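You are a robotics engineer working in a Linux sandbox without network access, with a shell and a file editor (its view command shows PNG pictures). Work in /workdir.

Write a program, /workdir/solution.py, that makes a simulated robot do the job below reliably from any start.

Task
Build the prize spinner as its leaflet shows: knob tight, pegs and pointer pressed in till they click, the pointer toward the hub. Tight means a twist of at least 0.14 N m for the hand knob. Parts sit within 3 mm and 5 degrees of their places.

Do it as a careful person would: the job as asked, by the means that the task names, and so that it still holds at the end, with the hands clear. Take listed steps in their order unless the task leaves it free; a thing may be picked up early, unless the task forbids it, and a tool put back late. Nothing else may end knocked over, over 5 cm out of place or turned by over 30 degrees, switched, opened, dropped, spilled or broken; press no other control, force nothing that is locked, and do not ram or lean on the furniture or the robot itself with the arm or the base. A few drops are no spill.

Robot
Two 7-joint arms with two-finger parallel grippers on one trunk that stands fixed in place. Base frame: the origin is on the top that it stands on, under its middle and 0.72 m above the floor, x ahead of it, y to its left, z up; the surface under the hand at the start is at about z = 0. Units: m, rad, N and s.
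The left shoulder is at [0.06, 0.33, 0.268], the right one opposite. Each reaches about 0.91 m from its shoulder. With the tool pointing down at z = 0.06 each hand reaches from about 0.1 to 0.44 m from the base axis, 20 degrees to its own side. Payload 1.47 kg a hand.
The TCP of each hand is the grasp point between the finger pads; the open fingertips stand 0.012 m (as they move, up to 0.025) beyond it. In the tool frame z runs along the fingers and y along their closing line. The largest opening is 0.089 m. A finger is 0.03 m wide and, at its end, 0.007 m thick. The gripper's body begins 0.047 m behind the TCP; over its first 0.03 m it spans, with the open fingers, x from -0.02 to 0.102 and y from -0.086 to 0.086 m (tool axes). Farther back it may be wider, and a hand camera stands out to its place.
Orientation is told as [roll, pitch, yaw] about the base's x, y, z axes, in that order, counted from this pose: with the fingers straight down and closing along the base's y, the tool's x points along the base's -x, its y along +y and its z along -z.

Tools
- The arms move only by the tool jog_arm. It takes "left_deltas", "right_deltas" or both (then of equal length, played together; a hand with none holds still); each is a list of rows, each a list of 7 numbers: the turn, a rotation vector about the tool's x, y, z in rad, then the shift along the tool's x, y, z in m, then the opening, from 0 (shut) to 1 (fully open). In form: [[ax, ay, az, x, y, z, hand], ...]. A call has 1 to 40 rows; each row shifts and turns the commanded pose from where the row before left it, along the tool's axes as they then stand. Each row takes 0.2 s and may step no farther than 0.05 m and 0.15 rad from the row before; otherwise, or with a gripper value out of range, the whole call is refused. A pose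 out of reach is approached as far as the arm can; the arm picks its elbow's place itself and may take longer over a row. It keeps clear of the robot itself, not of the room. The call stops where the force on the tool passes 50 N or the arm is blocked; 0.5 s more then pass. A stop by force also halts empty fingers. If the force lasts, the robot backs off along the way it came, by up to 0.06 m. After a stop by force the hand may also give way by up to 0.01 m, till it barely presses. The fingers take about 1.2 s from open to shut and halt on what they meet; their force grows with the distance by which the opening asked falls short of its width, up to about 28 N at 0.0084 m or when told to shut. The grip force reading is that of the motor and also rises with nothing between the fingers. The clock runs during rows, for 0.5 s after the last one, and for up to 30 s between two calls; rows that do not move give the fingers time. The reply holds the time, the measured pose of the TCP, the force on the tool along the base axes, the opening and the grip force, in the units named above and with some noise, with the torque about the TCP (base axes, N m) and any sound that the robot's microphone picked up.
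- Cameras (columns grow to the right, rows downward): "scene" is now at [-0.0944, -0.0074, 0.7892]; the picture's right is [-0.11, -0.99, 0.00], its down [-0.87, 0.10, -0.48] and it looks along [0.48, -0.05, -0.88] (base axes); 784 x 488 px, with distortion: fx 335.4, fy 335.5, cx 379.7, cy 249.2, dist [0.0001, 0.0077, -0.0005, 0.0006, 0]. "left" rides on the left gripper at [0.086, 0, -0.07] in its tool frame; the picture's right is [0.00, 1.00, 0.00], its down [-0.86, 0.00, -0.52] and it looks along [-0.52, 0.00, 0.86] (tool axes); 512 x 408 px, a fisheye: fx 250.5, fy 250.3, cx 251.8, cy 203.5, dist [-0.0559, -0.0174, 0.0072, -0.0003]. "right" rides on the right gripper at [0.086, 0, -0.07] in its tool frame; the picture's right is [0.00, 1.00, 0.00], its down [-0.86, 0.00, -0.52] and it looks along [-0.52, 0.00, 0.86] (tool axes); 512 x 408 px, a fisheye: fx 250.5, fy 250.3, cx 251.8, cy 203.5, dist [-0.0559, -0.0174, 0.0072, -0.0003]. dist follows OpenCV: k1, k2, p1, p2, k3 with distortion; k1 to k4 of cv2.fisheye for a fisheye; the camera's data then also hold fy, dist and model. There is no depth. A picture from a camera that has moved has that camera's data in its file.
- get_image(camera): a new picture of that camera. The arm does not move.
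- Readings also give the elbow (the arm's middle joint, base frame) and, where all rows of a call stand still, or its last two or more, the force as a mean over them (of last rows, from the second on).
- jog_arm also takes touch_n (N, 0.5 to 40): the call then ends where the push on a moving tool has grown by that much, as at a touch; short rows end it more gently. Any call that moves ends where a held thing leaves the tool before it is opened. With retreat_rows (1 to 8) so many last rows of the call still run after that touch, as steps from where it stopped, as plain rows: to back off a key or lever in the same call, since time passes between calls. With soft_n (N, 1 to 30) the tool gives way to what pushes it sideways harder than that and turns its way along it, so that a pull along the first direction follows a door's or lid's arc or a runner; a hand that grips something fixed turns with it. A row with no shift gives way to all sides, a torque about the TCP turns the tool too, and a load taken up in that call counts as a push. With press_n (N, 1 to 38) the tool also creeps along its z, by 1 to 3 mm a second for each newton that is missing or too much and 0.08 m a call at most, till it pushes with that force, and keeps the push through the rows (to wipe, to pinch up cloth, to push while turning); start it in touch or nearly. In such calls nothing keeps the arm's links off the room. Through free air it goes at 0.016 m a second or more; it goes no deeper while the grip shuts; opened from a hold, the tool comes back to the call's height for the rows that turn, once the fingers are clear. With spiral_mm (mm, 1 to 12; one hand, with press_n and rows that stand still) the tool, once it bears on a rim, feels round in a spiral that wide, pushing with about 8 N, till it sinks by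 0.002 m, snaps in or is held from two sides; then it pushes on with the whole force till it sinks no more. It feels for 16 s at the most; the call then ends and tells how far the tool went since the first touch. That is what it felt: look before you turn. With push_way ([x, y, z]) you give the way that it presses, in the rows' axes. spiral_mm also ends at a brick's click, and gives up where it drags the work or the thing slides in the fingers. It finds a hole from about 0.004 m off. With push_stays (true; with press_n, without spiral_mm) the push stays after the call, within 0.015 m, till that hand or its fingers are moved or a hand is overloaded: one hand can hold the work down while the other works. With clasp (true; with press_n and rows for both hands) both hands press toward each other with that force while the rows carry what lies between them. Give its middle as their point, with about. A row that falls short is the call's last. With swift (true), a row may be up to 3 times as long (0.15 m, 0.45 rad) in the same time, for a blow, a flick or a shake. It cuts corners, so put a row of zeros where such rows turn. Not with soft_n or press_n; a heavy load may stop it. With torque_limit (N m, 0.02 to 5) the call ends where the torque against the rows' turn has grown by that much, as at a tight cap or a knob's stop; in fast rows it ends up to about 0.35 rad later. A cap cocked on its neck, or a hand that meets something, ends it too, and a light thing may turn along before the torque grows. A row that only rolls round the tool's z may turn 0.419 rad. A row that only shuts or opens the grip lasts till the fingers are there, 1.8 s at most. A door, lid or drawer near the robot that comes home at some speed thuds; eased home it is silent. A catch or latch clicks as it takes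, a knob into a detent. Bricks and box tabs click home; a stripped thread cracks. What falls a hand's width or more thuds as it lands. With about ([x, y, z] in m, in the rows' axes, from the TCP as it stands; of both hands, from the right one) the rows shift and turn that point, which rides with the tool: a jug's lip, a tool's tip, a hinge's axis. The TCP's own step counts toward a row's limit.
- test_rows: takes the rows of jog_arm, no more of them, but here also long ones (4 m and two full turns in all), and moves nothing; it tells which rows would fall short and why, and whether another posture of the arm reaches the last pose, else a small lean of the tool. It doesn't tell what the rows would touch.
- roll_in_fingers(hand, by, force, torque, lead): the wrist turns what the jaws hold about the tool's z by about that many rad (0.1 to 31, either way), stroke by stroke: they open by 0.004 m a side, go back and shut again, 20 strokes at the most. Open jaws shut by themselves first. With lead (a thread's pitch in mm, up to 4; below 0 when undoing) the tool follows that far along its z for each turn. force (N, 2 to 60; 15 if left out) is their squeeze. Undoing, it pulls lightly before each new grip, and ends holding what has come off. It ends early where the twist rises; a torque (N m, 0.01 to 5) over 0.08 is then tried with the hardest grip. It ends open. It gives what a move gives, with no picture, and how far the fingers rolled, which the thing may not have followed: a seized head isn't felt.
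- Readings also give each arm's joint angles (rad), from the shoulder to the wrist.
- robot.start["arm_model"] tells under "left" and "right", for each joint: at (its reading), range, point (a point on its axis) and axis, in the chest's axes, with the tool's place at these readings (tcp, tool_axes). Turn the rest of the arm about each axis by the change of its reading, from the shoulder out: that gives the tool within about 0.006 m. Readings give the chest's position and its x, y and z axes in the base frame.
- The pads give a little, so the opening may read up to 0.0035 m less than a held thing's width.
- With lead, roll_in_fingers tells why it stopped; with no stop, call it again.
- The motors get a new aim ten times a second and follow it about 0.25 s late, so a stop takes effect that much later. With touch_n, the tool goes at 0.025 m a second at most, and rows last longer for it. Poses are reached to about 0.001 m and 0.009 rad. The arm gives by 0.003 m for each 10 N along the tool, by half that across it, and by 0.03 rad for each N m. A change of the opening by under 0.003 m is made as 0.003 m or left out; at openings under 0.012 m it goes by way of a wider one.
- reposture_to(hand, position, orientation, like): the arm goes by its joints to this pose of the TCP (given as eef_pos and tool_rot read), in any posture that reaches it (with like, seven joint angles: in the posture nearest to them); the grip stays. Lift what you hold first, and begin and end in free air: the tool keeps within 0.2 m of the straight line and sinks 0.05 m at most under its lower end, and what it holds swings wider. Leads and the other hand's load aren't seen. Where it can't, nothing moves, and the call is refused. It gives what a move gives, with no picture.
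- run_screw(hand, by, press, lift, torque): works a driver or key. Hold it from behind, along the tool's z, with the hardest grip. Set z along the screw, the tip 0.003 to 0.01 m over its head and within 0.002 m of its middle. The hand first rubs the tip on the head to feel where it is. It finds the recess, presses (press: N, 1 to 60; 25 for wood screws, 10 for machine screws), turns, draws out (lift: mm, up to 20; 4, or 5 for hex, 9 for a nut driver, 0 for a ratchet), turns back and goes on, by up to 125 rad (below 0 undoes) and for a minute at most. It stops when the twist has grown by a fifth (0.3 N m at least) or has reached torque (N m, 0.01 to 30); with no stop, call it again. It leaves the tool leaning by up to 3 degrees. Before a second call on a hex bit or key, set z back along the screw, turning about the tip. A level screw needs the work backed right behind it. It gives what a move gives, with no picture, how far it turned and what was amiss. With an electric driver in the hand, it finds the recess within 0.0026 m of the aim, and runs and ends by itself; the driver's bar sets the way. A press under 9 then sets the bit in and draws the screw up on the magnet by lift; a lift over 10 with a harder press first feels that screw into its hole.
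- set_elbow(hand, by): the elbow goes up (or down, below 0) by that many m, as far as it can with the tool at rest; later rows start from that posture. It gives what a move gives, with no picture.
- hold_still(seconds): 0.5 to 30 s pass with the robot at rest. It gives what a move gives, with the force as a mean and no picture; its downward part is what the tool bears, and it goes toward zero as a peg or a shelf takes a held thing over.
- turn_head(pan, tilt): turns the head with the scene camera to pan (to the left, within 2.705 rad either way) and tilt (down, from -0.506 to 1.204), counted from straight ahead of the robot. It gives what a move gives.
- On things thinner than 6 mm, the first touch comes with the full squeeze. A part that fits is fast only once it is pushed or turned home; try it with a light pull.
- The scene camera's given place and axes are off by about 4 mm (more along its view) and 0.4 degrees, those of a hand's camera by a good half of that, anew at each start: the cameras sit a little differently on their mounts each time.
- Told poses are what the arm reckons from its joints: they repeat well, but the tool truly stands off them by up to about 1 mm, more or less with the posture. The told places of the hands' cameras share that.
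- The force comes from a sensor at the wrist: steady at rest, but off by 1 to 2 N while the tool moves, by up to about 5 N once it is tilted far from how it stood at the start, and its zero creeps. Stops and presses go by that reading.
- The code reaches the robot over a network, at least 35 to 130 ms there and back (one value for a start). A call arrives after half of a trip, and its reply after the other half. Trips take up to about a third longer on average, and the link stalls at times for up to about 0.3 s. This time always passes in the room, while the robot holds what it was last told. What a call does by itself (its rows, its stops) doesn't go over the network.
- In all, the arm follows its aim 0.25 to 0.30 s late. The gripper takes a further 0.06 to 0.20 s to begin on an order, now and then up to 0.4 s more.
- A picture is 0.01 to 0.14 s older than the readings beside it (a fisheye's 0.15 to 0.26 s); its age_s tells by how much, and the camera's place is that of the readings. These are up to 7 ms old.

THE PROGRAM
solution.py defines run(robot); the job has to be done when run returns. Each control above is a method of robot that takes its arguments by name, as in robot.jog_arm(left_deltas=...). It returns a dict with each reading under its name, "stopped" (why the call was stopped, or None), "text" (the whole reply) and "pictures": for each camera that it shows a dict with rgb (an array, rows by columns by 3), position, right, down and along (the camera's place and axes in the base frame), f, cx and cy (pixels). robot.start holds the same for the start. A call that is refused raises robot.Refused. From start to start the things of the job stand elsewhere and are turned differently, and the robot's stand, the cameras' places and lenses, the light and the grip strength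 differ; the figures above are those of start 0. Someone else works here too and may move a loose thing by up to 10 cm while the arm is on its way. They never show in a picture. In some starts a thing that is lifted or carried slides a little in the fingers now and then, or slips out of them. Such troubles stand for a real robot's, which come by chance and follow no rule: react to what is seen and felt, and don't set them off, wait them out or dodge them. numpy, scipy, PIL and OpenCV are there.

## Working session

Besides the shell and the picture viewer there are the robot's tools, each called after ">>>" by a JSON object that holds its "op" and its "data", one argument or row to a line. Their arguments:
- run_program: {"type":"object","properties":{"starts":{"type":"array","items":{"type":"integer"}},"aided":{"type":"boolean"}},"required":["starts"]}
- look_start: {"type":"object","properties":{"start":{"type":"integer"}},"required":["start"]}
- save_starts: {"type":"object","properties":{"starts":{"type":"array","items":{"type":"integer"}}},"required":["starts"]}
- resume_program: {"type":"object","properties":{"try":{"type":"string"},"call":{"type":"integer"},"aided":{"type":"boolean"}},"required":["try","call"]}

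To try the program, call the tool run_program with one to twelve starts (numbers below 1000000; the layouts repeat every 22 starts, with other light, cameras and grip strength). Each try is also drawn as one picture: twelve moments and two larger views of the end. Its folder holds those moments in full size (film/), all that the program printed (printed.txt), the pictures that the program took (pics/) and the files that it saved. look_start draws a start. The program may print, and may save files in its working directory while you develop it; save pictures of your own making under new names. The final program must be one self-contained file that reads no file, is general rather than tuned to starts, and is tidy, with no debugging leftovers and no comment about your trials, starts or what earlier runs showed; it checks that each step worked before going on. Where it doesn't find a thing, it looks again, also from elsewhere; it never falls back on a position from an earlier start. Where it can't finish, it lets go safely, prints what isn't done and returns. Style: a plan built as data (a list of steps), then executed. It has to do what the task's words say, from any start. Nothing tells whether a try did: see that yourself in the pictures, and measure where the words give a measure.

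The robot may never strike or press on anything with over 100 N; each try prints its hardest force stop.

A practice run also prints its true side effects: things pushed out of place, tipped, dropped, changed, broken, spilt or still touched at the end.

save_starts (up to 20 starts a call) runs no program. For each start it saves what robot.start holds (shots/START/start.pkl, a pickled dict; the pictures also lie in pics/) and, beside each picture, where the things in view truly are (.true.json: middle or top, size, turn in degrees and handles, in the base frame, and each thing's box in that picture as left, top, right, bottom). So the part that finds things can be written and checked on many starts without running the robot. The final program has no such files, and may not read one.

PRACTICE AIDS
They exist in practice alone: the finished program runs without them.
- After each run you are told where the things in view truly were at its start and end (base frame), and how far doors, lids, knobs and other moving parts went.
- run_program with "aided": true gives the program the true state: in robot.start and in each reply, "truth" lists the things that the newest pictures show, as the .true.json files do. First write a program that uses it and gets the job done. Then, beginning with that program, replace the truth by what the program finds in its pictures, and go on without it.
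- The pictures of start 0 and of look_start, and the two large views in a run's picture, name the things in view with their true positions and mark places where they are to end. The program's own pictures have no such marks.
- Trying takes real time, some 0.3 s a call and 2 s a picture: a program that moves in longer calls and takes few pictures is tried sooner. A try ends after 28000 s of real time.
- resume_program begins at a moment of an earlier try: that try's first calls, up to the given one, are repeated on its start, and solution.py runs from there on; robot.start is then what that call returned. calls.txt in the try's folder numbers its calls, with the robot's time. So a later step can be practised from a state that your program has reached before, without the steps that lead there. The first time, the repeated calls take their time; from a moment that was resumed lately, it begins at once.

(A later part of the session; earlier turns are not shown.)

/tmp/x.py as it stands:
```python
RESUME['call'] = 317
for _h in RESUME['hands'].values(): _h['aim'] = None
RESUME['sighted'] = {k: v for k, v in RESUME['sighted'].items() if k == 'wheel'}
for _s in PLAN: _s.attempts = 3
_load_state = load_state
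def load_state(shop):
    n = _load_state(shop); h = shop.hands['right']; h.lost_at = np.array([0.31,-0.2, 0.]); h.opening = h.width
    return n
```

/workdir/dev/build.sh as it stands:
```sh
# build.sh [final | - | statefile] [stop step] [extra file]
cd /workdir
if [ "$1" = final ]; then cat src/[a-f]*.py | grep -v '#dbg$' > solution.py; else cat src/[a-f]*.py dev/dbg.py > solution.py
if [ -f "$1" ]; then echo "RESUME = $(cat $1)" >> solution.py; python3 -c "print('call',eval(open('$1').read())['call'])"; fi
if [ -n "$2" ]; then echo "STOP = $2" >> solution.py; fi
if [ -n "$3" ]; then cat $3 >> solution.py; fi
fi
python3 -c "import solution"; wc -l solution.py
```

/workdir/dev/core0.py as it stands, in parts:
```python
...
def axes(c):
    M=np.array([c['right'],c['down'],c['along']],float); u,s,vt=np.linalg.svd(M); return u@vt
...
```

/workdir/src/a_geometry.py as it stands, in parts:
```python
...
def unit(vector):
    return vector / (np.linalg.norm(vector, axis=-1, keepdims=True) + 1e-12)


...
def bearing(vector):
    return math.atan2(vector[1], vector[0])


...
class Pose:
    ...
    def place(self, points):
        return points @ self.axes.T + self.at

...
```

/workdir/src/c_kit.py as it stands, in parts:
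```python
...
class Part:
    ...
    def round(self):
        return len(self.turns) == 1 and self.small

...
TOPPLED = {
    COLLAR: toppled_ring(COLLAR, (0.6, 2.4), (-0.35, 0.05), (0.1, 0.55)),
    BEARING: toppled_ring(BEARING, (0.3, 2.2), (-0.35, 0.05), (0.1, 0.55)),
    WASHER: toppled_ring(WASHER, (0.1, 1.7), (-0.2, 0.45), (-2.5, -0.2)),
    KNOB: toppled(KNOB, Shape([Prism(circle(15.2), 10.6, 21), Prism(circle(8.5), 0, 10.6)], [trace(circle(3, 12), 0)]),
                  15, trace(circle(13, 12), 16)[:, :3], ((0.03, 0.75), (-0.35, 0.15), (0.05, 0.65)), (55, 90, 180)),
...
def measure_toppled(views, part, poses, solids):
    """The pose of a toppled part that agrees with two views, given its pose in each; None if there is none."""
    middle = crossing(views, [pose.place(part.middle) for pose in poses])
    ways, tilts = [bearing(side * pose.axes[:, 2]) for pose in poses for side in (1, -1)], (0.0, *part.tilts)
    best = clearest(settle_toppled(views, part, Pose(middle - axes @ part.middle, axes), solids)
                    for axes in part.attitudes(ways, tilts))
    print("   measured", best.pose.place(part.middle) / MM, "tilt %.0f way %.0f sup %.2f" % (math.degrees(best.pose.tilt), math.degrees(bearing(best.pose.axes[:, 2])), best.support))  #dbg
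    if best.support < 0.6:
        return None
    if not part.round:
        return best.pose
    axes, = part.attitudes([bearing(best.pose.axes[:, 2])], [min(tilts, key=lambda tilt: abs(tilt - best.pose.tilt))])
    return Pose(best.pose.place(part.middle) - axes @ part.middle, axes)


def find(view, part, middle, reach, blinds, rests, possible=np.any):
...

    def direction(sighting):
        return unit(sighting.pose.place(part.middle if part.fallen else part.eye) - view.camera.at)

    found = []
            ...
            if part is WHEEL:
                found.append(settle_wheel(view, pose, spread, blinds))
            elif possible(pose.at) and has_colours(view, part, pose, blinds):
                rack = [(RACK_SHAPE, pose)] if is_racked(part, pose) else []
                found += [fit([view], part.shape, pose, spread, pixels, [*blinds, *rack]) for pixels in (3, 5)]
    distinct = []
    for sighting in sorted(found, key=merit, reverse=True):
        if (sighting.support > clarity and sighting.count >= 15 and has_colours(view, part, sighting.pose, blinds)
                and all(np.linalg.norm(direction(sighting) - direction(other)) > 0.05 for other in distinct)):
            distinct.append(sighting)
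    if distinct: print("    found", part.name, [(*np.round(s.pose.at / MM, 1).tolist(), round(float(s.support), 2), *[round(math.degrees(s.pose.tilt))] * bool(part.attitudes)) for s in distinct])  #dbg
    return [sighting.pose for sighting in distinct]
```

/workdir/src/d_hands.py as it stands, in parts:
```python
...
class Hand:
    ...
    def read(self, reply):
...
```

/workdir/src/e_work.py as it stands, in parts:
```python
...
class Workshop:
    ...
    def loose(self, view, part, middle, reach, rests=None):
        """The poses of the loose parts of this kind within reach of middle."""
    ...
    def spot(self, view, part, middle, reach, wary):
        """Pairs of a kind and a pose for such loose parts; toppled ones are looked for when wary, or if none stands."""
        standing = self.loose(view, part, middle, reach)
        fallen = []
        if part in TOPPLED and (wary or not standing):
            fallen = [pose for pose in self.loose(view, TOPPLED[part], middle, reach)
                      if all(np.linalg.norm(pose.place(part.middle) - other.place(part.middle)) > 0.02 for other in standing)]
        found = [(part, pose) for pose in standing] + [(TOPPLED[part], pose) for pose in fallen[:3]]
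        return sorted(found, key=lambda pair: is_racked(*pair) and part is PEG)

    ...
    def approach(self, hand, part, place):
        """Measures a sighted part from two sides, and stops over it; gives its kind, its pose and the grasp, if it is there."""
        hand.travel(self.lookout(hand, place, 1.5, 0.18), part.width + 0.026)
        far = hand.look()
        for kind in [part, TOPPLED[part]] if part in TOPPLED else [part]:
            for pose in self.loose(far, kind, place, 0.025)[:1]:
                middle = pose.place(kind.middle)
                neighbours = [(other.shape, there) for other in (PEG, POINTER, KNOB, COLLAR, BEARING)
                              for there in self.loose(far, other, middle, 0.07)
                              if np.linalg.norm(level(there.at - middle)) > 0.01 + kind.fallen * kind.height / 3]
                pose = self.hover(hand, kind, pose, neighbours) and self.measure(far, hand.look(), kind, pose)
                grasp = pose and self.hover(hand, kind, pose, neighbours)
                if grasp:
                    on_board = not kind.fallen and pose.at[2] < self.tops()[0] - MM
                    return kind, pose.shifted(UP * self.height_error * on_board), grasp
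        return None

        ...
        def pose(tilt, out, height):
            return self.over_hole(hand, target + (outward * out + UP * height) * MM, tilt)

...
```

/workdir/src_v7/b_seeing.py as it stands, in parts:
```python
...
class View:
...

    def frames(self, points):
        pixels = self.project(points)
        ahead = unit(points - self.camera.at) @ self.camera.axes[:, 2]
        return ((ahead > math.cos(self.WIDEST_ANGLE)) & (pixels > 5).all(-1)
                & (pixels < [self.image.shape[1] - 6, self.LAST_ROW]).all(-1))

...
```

```bash
cd /workdir && ls runs | tail -8 && cat dev/tr.sh dev/again.sh && cat dev/e_slip.py && grep -v "push z\|tap \|tug \|survey" runs/061*/printed.txt | cut -c1-220 | sed -n 1,140p
```

```text
057_start27
058_start0
058_start1
058_start2
058_start3
059_start1
060_start2
061_start3
cd /workdir
for d in runs/$1_start*; do echo "##### $d"; K='^[a-zA-Z]|^ ~.*(thud|pop|left the tool|force on the tool passed|blocked)|slid|^ pointer|hold pointer' D='^== |slope' python3 dev/sum.py $d | cut -c1-${2:-160} | uniq -c | sed 's/^ *1 //' | head -${3:-24}; done
# again.sh RUN STEP CALL SIDE "x,y" STOP [extra python]  : resume after a loss
cd /workdir
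cat > /tmp/x.py <<F
RESUME['call'] = $3
for _h in RESUME['hands'].values(): _h['aim'] = None
RESUME['sighted'] = {k: v for k, v in RESUME['sighted'].items() if k == 'wheel'}
for _s in PLAN: _s.attempts = 3
_load_state = load_state
def load_state(shop):
    n = _load_state(shop); h = shop.hands['$4']; h.lost_at = np.array([$5, 0.]); h.opening = h.width
    return n
$7
F
sh dev/build.sh runs/$1/state$(printf %02d $2).txt $6 /tmp/x.py

import random
_move = Hand.move
def _slipping_move(hand, goal, step=0.04):
    part = hand.load and hand.load.part
    if part and DROPS.get(part.name) and np.linalg.norm(level(goal.at - hand.aim.at)) > 0.05:
        DROPS[part.name] -= 1
        poses = hand.path(goal, 0.04); k = random.randint(0, len(poses) - 1)
        rows, before = [], hand.aim
        for i, pose in enumerate(poses):
            s = before.inverse() @ pose; before = pose
            rows.append([*map(float, np.r_[turn_vector(s.axes), s.at]), 0.0 if i < k - 2 else (part.width + 0.006) / FULL_WIDTH])
        hand.opening = part.width + 0.006; hand.load = None
        hand.read(hand.robot.jog_arm(**{hand.side + "_deltas": rows[:40]})); hand.aim = hand.tool
        hand.lost_at = poses[min(k + 1, len(poses) - 1)].at
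        time.sleep(1.5)
        tr = hand.robot.r.get_image(camera='scene').get('truth', []); hand.robot.calls += 1
        print("DROP", part.name, k, len(poses), [(np.round(np.array(t['centre']) * 1000).astype(int).tolist(), t['tilt']) for t in tr if part.name == t['name'].split()[-1] and (part is not PEG or t['tilt'] > 5)])
        raise Trouble(f"the {part.name} slipped out of the fingers")
    return _move(hand, goal, step)
Hand.move = _slipping_move
_run0 = _run
def _run(robot):
    random.seed(int(robot.start['right_eef_pos'][0] * 1e4) + SEED)
    _run0(robot)
SEED = 0
== press in peg 1 (call 0, look 0, t 686)
   T look 0 [324.0, -173.0, 200.0] []
    found peg [(275.8, -217.1, 14.0, 1.0, 0), (215.7, -215.9, 14.0, 1.0, 0), (215.0, -273.9, 14.0, 1.0, 0)]
    found toppled peg [(276.5, -219.2, 52.2, 0.94, 172), (217.2, -216.3, 52.6, 0.75, 177), (217.1, -273.2, 53.6, 0.75, 176), (297.3, -178.1, 40.7, 0.72, 175), (340.9, -222.0, 20.5, 0.65, 98), (372.4, -219.6, 31.9, 0.63, 
   T look 1 [282.0, -153.0, 180.0] []
    found peg [(297.5, -179.6, 12.0, 0.94, 0)]
    found peg [(276.4, -217.1, 14.0, 1.0, 0), (297.6, -179.6, 12.0, 0.94, 0)]
    found pointer [(367.2, -233.1, 14.0, 0.69, 0)]
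   grasp: 0 free 0
   grasp: 36 free 0
   T look 2 [274.0, -41.0, 210.0] []
   follow [275.0975 -71.3302  58.9631] yaw -0.58 tilt 0.00 sup 0.91 210
   plinth yaw -1.00
  slide None [ 1.2025 56.8302 -0.995 ] [-0.7 -6.4  2.6] 0.0361
   T look 3 [274.0, 15.0, 210.0] []
   follow [276.8029 -14.812   58.9621] yaw -1.61 tilt 0.02 sup 0.94 212
   plinth yaw -11.30
    found toppled peg [(297.5, -177.9, 40.6, 0.78, 177), (276.8, -218.6, 52.7, 0.58, 169)]
    found peg [(276.4, -217.1, 14.0, 1.0, 0), (297.6, -179.6, 12.0, 0.92, 0)]
    found pointer [(367.2, -233.1, 14.0, 0.68, 0)]
   grasp: 30 free 0
   T look 4 [296.0, -179.0, 85.0] [('peg', 297, -179, 27, 180)]
   measured [ 296.8667 -177.5287   26.1274] tilt 178 way 133 sup 0.78
   grasp: 9 free 0
  gripped 0.0117 [ 0.2333  0.3287 -7.9274]
   T look 5 [297.0, -177.0, 38.0] [('peg', 298, -179, 27, 180)]
   centred by 0.29753457369907643
   lay out: lean 1.05 tilt 3.14 False
   put back [-0.0149  0.3187 -1.9777] stopped in row 7 (right hand): the force on the tool changed by as much as was asked; the commanded pose now lies on the row's line, as far along as the tool got
   T look 6 [399.0, -330.0, 181.0] []
    found toppled peg [(394.4, -358.6, 40.7, 0.7, 175)]
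   grasp: 31 free 0
   T look 7 [393.0, -375.0, 86.0] [('peg', 394, -359, 27, 180)]
    found toppled peg [(393.2, -358.2, 41.6, 0.79, 177)]
   measured [ 393.0013 -359.4367   23.6119] tilt 3 way -93 sup 0.65
   grasp: 30 free 0
  gripped 0.0121 [-0.0013  0.4367 -8.7119]
   T look 8 [393.0, -359.0, 45.0] [('peg', 394, -359, 27, 180)]
   centred by 0.2138259367593376
   lay out: lean -0.00 tilt 0.00 False
   put back [ 0.3122 -0.1304 -2.3512] stopped in row 7 (right hand): the force on the tool changed by as much as was asked; the commanded pose now lies on the row's line, as far along as the tool got
   T look 9 [399.0, -328.0, 180.0] []
    found peg [(394.5, -359.5, 14.0, 0.87, 0)]
    found peg [(394.5, -359.1, 12.0, 0.94, 0)]
   grasp: 36 free 0
   T look 10 [398.0, -357.0, 86.0] [('peg', 395, -358, 27, 180)]
    found toppled peg [(395.6, -358.1, 42.3, 0.63, 174)]
    found peg [(394.7, -359.1, 12.0, 0.96, 0)]
   grasp: 31 free 0
   T look 11 [394.0, -373.0, 88.0] [('peg', 395, -358, 27, 180)]
    found toppled peg [(393.9, -356.8, 41.7, 0.8, 177)]
   measured [ 394.0863 -358.6894   26.0494] tilt 3 way -83 sup 0.64
   grasp: 30 free 0
  gripped 0.0121 [ 0.8137 -0.1106 -9.2494]
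   T look 12 [395.0, -359.0, 47.0] [('peg', 395, -358, 27, 180)]
   centred by 0.7250743071842147
   lay out: lean -0.00 tilt 0.00 False
   put back [ 0.639  -0.0473  0.1287] stopped in row 7 (right hand): the force on the tool changed by as much as was asked; the commanded pose now lies on the row's line, as far along as the tool got
   T look 13 [398.0, -329.0, 180.0] []
    found peg [(394.7, -358.6, 12.0, 0.83, 0)]
   grasp: 36 free 0
   T look 14 [398.0, -356.0, 83.0] [('peg', 395, -358, 27, 180)]
    found toppled peg [(395.9, -357.1, 40.7, 0.66, 174)]
   grasp: 31 free 0
   T look 15 [394.0, -373.0, 86.0] [('peg', 395, -358, 27, 180)]
    found toppled peg [(394.7, -356.5, 42.1, 0.68, 176)]
   measured [ 394.7535 -357.7262   25.3914] tilt 4 way -113 sup 0.57
   T look 16 [401.0, -343.0, 200.0] []
    found peg [(273.8, -390.5, 14.0, 1.0, 0), (214.7, -273.2, 14.0, 1.0, 0), (275.8, -216.4, 14.0, 1.0, 0), (214.3, -331.5, 14.0, 1.0, 0), (215.4, -214.9, 14.0, 0.96, 0)]
    found toppled peg [(276.7, -390.4, 51.7, 0.85, 173), (341.8, -224.9, 16.5, 0.8, 82), (198.6, -257.0, 27.8, 0.7, 84), (394.9, -357.0, 41.5, 0.64, 175), (350.6, -212.7, 30.7, 0.58, 87)]
   T look 17 [329.0, -208.0, 179.0] []
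    found toppled peg [(338.8, -222.8, 18.0, 0.6, 92), (331.5, -252.7, 43.0, 0.46, 174)]
    found peg [(276.4, -216.9, 14.0, 1.0, 0)]
    found pointer [(366.8, -233.4, 14.0, 0.92, 0)]
   grasp: 1 free 1
   T look 18 [328.0, -238.0, 69.0] [('peg', 333, -244, 18, 90), ('pointer', 360, -233, 46, 0)]
   measured [ 339.3038 -236.2755   16.3466] tilt 90 way -88 sup 0.41
   T look 19 [399.0, -329.0, 179.0] []
    found peg [(394.9, -358.2, 12.0, 0.85, 0)]
   grasp: 36 free 2
   T look 20 [392.0, -356.0, 84.0] [('peg', 395, -358, 27, 180)]
    found toppled peg [(395.7, -357.2, 41.6, 0.64, 175)]
   grasp: 31 free 2
   T look 21 [395.0, -349.0, 86.0] [('peg', 395, -358, 27, 180)]
   measured [ 395.1528 -356.5239   27.0085] tilt 178 way 65 sup 0.73
   grasp: 31 free 2
  gripped 0.0121 [-0.1888  0.425  -8.8085]
   T look 22 [395.0, -347.0, 38.0] [('peg', 395, -358, 27, 180)]
   centred by -0.1435527255414515
   lay out: lean -0.55 tilt 3.14 False
   put back [ 0.0272  0.0888 -1.3115] stopped in row 7 (right hand): the force on the tool changed by as much as was asked; the commanded pose now lies on the row's line, as far along as the tool got
   T look 23 [399.0, -329.0, 180.0] []
    found peg [(394.5, -360.4, 12.0, 0.94, 0)]
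    found peg [(394.6, -360.4, 12.0, 0.98, 0)]
   grasp: 36 free 0
   T look 24 [398.0, -358.0, 84.0] [('peg', 395, -359, 27, 180)]
    found toppled peg [(395.4, -358.7, 40.5, 0.66, 175)]
    found peg [(394.6, -360.4, 12.0, 0.98, 0)]
   grasp: 31 free 0
   T look 25 [394.0, -373.0, 86.0] [('peg', 395, -359, 27, 180)]
    found toppled peg [(394.1, -357.8, 40.9, 0.73, 176)]
   measured [ 394.1768 -359.6474   24.541 ] tilt 3 way -91 sup 0.74
   grasp: 30 free 0
  gripped 0.0121 [ 0.0232  0.2474 -9.241 ]
   T look 26 [394.0, -359.0, 45.0] [('peg', 395, -359, 27, 180)]
   centred by -0.1279469164058855
   lay out: lean -0.00 tilt 0.00 False
   put back [ 0.2294  0.5202 -1.2914] stopped in row 7 (right hand): the force on the tool changed by as much as was asked; the commanded pose now lies on the row's line, as far along as the tool got
   T look 27 [398.0, -329.0, 180.0] []
    found toppled peg [(393.8, -356.7, 41.2, 0.63, 173)]
   grasp: 31 free 0
   T look 28 [395.0, -374.0, 86.0] [('peg', 395, -358, 27, 180)]
    found toppled peg [(393.7, -356.0, 42.0, 0.68, 175)]
   measured [ 393.8958 -357.7693   24.9534] tilt 3 way -113 sup 0.61
   grasp: 30 free 0
  gripped 0.0121 [-0.1958 -0.1307 -9.0534]
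   T look 29 [394.0, -358.0, 46.0] [('peg', 394, -358, 27, 180)]
   centred by -0.3204317994853767
   lay out: lean 0.00 tilt 0.00 False
   put back [-0.2362  0.3532 -1.0045] stopped in row 7 (right hand): the force on the tool changed by as much as was asked; the commanded pose now lies on the row's line, as far along as the tool got
   T look 30 [398.0, -328.0, 180.0] []
    found peg [(393.3, -360.1, 14.0, 0.87, 0)]
    found peg [(393.5, -359.7, 12.0, 0.88, 0)]
   grasp: 36 free 0
   T look 31 [396.0, -358.0, 86.0] [('peg', 394, -359, 27, 180)]
    found toppled peg [(394.2, -358.2, 41.4, 0.67, 174)]
    found peg [(393.5, -359.7, 12.0, 0.88, 0)]
   grasp: 31 free 0
   T look 32 [393.0, -373.0, 87.0] [('peg', 394, -359, 27, 180)]
    found toppled peg [(393.6, -357.7, 41.6, 0.8, 177)]
   measured [ 393.4375 -358.2306   27.5175] tilt 177 way -40 sup 0.67
   grasp: 31 free 0
  gripped 0.0121 [-0.1266 -0.1092 -8.3188]
   T look 33 [393.0, -372.0, 39.0] [('peg', 394, -359, 27, 180)]
   centred by 0.29122303436251995
   lay out: lean -0.55 tilt 1.54 True
   put back [-0.0129  0.1551  9.7076] stopped in row 5 (right hand): the force on the tool changed by as much as was asked; the commanded pose now lies on the row's line, as far along as the tool got
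press in peg 1: the peg does not stay upright
   T look 34 [275.0, 15.0, 210.0] []
   follow [276.8918 -14.7138  58.9714] yaw -1.63 tilt 0.02 sup 0.92 210
```

```bash
cd /workdir && grep -v "push z\|tap \|tug \|survey" runs/061*/printed.txt | cut -c1-200 | sed -n 141,260p; cat dev/dbg.py
```

```text
   plinth yaw -11.22
   T look 35 [401.0, -344.0, 201.0] []
    found peg [(214.1, -331.4, 14.0, 1.0, 0), (275.7, -216.0, 14.0, 1.0, 0), (214.6, -273.0, 14.0, 1.0, 0), (273.7, -390.5, 14.0, 0.94, 0), (215.0, -214.8, 14.0, 0.94, 0)]
    found toppled peg [(277.2, -390.3, 51.9, 0.87, 176), (392.6, -376.6, 17.7, 0.8, 87), (343.4, -226.3, 25.2, 0.78, 108), (217.3, -332.9, 52.3, 0.74, 172), (198.9, -256.3, 28.0, 0.6, 85)]
   T look 36 [397.0, -334.0, 180.0] []
    found peg [(392.6, -359.1, 14.0, 0.79, 0)]
   grasp: 36 free 0
   T look 37 [396.0, -358.0, 85.0] []
    found toppled peg [(392.2, -369.6, 41.6, 0.6, 171)]
   grasp: 31 free 0
   T look 38 [392.0, -380.0, 87.0] []
    found toppled peg [(392.4, -377.4, 23.0, 0.69, 100), (392.5, -354.8, 42.0, 0.56, 177)]
   measured [ 392.456  -364.272    21.1124] tilt 100 way 90 sup 0.69
   grasp: 9 free 0
  gripped 0.0117 [ 0.5681 -0.4279 -8.9124]
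   T look 39 [393.0, -359.0, 37.0] [('peg', 393, -362, 18, 90)]
   centred by -0.3045324452661813
   lay out: lean 1.05 tilt 1.57 False
   put back [0.4976 0.3483 3.6455] stopped in row 6 (right hand): the force on the tool changed by as much as was asked; the commanded pose now lies on the row's line, as far along as the tool got
   T look 40 [399.0, -329.0, 180.0] []
    found peg [(394.6, -365.5, 12.0, 0.74, 0)]
   grasp: 36 free 0
   T look 41 [398.0, -363.0, 84.0] []
    found toppled peg [(395.2, -340.9, 18.9, 0.77, 93)]
   grasp: 7 free 0
   T look 42 [394.0, -373.0, 69.0] [('peg', 395, -356, 18, 90)]
    found toppled peg [(394.9, -339.7, 20.5, 0.76, 100), (395.0, -368.5, 41.7, 0.56, 169)]
   measured [ 394.6824 -353.6004   17.8196] tilt 97 way -91 sup 0.75
   grasp: 7 free 0
  gripped 0.0121 [-0.5317  0.059  -5.021 ]
   T look 43 [394.0, -373.0, 38.0] [('peg', 394, -356, 18, 90)]
   centred by 0.3279848313413325
   lay out: lean -0.52 tilt 0.00 True
   put back [0.4298 0.194  0.5859] stopped in row 7 (right hand): the force on the tool changed by as much as was asked; the commanded pose now lies on the row's line, as far along as the tool got
   T look 44 [398.0, -328.0, 179.0] []
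    found peg [(394.4, -359.2, 14.0, 1.0, 0)]
    found peg [(394.4, -359.2, 14.0, 1.0, 0)]
   grasp: 36 free 0
   T look 45 [398.0, -358.0, 86.0] [('peg', 394, -359, 27, 0)]
    found peg [(393.7, -359.6, 14.0, 1.0, 0)]
   foot [ 394.4693 -359.0338   12.4271]
    found peg [(393.7, -359.6, 14.0, 1.0, 0)]
   grasp: 36 free 0
  gripped 0.0121 [-0.248  -0.6898  0.6927]
   T look 46 [397.0, -358.0, 52.0] [('peg', 395, -360, 27, 1)]
   centred by 0.6173118998160643
   T look 47 [304.0, -88.0, 129.0] [('peg', 306, -90, 104, 3)]
   hold peg [-0.6344  0.     -0.1285] [-0.     -1.7584 -0.    ] sup 0.73 45 tw 0.19
   follow [276.935  -14.2145  59.0623] yaw -1.51 tilt 0.04 sup 0.89 60
   rim [0.0884 0.0478 0.014 ] sup 1.00 24
  try 0 aim 0.00 at 0.83 out -0.34 F 2.0
   slope 0.20
   ~ 273 jog_arm ['heard: snap']
== turn the wheel on after peg 1 (call 275, look 48, t 1186)
   T look 48 [342.0, -58.0, 159.0] []
   follow [277.0932 -14.2861  59.0025] yaw 33.65 tilt 0.04 sup 0.91 113
== press in peg 2 (call 279, look 49, t 1191)
   T look 49 [342.0, -259.0, 200.0] []
    found peg [(215.3, -273.8, 14.0, 1.0, 0), (214.6, -332.1, 14.0, 1.0, 0), (216.2, -215.6, 14.0, 1.0, 0), (274.3, -391.1, 14.0, 1.0, 0), (276.5, -217.0, 14.0, 1.0, 0)]
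   T look 50 [270.0, -245.0, 180.0] []
    found peg [(215.6, -273.9, 14.0, 1.0, 0)]
    found peg [(214.7, -332.1, 14.0, 1.0, 0), (276.6, -217.1, 14.0, 1.0, 0), (215.6, -273.9, 14.0, 1.0, 0), (216.4, -215.7, 14.0, 0.94, 0)]
   grasp: 24 free 0
   T look 51 [218.0, -270.0, 86.0] [('peg', 216, -274, 29, 0)]
    found peg [(215.7, -274.1, 14.0, 0.96, 0)]
   foot [ 215.6426 -273.9918   14.0049]
    found peg [(215.7, -274.1, 14.0, 0.96, 0)]
   grasp: 24 free 0
  gripped 0.0121 [-0.3457  0.3085 -0.2073]
   T look 52 [218.0, -271.0, 51.0] [('peg', 216, -274, 29, 0)]
   centred by -0.482175158482645
   T look 53 [292.0, -91.0, 128.0] [('peg', 293, -94, 106, 2)]
   hold peg [-0.672   0.0001 -0.1374] [ 0.     -0.8511  0.    ] sup 0.82 44 tw -0.27
   follow [277.5453 -14.6212  59.0171] yaw 33.44 tilt 0.07 sup 0.87 49
   rim [ 0.07   -0.1022  0.0111] sup 1.00 24
  try 0 aim 0.55 at 0.69 out 0.03 F 2.8
   slope -0.00
   T look 54 [292.0, -91.0, 128.0] [('peg', 293, -95, 106, 0)]
   hold peg [ 0.2605 -0.      0.0573] [0.     0.7957 0.    ] sup 0.78 44 tw -0.11
   follow [276.8752 -14.7214  59.0078] yaw 37.53 tilt 0.08 sup 0.83 48
   rim [-0.0203 -0.1945 -0.004 ] sup 1.00 21
  try 1 aim 0.37 at 1.00 out 1.08 F 4.5
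   slope 0.08
   T look 55 [297.0, -90.0, 128.0] [('peg', 298, -93, 106, 0)]
   hold peg [ 0.117  -0.      0.0241] [-0.      0.6001  0.    ] sup 0.73 46 tw -0.16
   follow [276.8175 -14.6046  59.0035] yaw 40.48 tilt 0.07 sup 0.92 51
   rim [ 0.0901 -0.1501  0.0145] sup 1.00 24
  try 2 aim 0.58 at 0.93 out -0.14 F 0.9
   slope 0.32
   ~ 322 jog_arm ['heard: snap']
== turn the wheel on after peg 2 (call 324, look 56, t 1258)
   T look 56 [342.0, -58.0, 159.0] []
   follow [277.2166 -14.6924  58.9479] yaw 78.23 tilt 0.10 sup 0.85 125




























# ---- development only
import pickle
np.set_printoptions(precision=4, suppress=True, linewidth=200)
class Spy:
    def __init__(s, robot):
        s.r = robot; s.start = robot.start; s.Refused = robot.Refused; s.last = robot.start; s.n = 0; s.calls = 0; s.truth = robot.start.get('truth', [])
    def __getattr__(s, name):
        def call(**kw):
            rep = getattr(s.r, name)(**kw); s.calls += 1
            if 'truth' in rep: s.truth = rep['truth']
            if name == 'get_image':
                cam = kw['camera']; p = rep['pictures'][cam]
                pickle.dump((p, {k: v for k, v in s.last.items() if k not in ('pictures', 'truth', 'arm_model')}, rep.get('truth')), open(f'look{s.n:03d}_{cam}.pkl', 'wb'))
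                s.n += 1
                if 'truth' in rep:
                    tcp = np.array(s.last[cam + '_eef_pos'])
                    print('   T look', s.n - 1, np.round(tcp * 1000).tolist(), [(t['name'].split()[-1], *np.round(np.array(t['centre']) * 1000).astype(int).tolist(), t['tilt']) for t in rep['truth'] if np.linalg.norm(np.array(t['centre']) - tcp + [0, 0, .025]) < .04])
                hs = [l for l in rep['text'].split('\n') if l.startswith('heard')]
                if hs: print('   ~ (image)', hs)
            elif name != 'test_rows':
                s.last = rep
                ex = [l for l in rep['text'].split('\n') if not l.startswith(('t:', 'left_', 'right_', 'chest', 'head pan', 'left joints', 'right joints'))]
                ex = [l for l in ex if 'changed by as much as was asked' not in l]
                if ex: print('   ~', s.calls, name, [e[:260] for e in ex])
            return rep
        return call
def dump_state(shop, number, robot):
    P = lambda p: None if p is None else (p.at.tolist(), p.axes.tolist())
    st = dict(number=number, call=robot.calls + BASE_CALL, board=P(shop.board), loose_wheel=P(shop.loose_wheel), plinth=P(shop.plinth), wheel=P(shop.wheel), stack=[p.name for p in shop.stack], pegged=[int(h) for h in shop.pegged], offsets=[float(a) for a in shop.peg_offsets],
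              sighted={k.name: [p.tolist() for p in v] for k, v in shop.sighted.items()},
              other={k: (v.tolist() if isinstance(v, np.ndarray) else v) for k, v in shop.__dict__.items() if isinstance(v, (float, int, np.ndarray))},
              hands={s: dict(mount=P(h.mount) if isinstance(h.mount, Pose) else h.mount.tolist(), aim=P(h.aim), opening=float(h.opening), places=[P(q) for q in h.camera_places], middles=[float(m) for m in h.middles]) for s, h in shop.hands.items()})
    st['other'] = {k: float(v) if isinstance(v, np.floating) else v for k, v in st['other'].items()}
    open(f'state{number:02d}.txt', 'w').write(repr(st))
def load_state(shop):
    global BASE_CALL
    st = RESUME
    if not st: return 0
    BASE_CALL = st['call']
    P = lambda p: None if p is None else Pose(np.array(p[0]), np.array(p[1]))
    parts = {p.name: p for p in (COLLAR, BEARING, WHEEL, WASHER, KNOB)}
    shop.plinth, shop.wheel, shop.stack, shop.pegged = P(st['plinth']), P(st['wheel']), [parts[n] for n in st['stack']], set(st['pegged'])
    shop.board = P(st['board']) if 'board' in st else shop.plinth and Pose(level(shop.plinth.place(BOARD_MIDDLE)) + UP * BOARD).spun(shop.plinth.yaw)
    shop.loose_wheel = P(st['loose_wheel']) if 'loose_wheel' in st else Pose(np.array(st['sighted']['wheel'][0] if st['sighted'].get('wheel') else [0, 0, -1.]))
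    shop.peg_offsets = st.get('offsets', [])
    shop.sighted = {q: [np.array(p if len(p) == 3 else p[0]) for p in st['sighted'].get(q.name, [])] for q in (WHEEL, PEG)}
    for k, v in st['other'].items(): setattr(shop, k, np.array(v) if isinstance(v, list) else v)
    for s, h in st['hands'].items():
        hand = shop.hands[s]; hand.mount = P(h['mount']) if len(h['mount']) == 2 else np.array(h['mount']); hand.opening = h['opening']
        hand.camera_places = [P(q) for q in h.get('places', [])]
        hand.middles = h.get('middles', [])
        if h['aim']: hand.aim = P(h['aim'])
    return st['number']
BASE_CALL = 0
RESUME = None
STOP = 99
_run = run
def run(robot):
    try: _run(robot)
    except Exception:
        import traceback; print(traceback.format_exc())
    print("\n" * 3000)
```

```bash
cd /workdir && python3 - <<'E'
import re
def sub(path, old, new):
    s = open(path).read(); assert s.count(old) == 1, (path, old, s.count(old)); open(path, 'w').write(s.replace(old, new))
sub('src/c_kit.py', """    ways, tilts = [bearing(side * pose.axes[:, 2]) for pose in poses for side in (1, -1)], (0.0, *part.tilts)
""", """    ways = [bearing(side * pose.axes[:, 2]) for pose in poses for side in (1, -1)]
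    tilts = (0.0, *part.tilts) if part.height < part.width else part.tilts
""")
sub('src/c_kit.py', "*[round(math.degrees(s.pose.tilt))] * bool(part.attitudes))", "*[round(math.degrees(s.pose.tilt))] * part.fallen)")
sub('src/e_work.py', """            fallen = [pose for pose in self.loose(view, TOPPLED[part], middle, reach)
                      if all(np.linalg.norm(pose.place(part.middle) - other.place(part.middle)) > 0.02 for other in standing)]
""", """            fallen = [pose for pose in self.loose(view, TOPPLED[part], middle, reach)
                      if all(view.between(pose.place(part.middle), other.place(part.middle)) > 0.07 for other in standing)]
""")
sub('src/e_work.py', "for pose in self.loose(far, kind, place, 0.025)[:1]:", "for pose in self.loose(far, kind, place, 0.025)[:1 + kind.fallen]:")
sub('src/b_seeing.py', """    def frames(self, points):
""", """    def between(self, a, b):
        \"\"\"The angle that lies between two points.\"\"\"
        return np.linalg.norm(unit(a - self.camera.at) - unit(b - self.camera.at))

    def frames(self, points):
""")
sub('src/c_kit.py', """    def direction(sighting):
        return unit(sighting.pose.place(part.middle if part.fallen else part.eye) - view.camera.at)
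""", """    def apart(*sightings):
        return view.between(*(sighting.pose.place(part.middle if part.fallen else part.eye) for sighting in sightings)) > 0.05
""")
sub('src/c_kit.py', "and all(np.linalg.norm(direction(sighting) - direction(other)) > 0.05 for other in distinct)):", "and all(apart(sighting, other) for other in distinct)):")
E
sh dev/build.sh
```

```text
1930 solution.py
```

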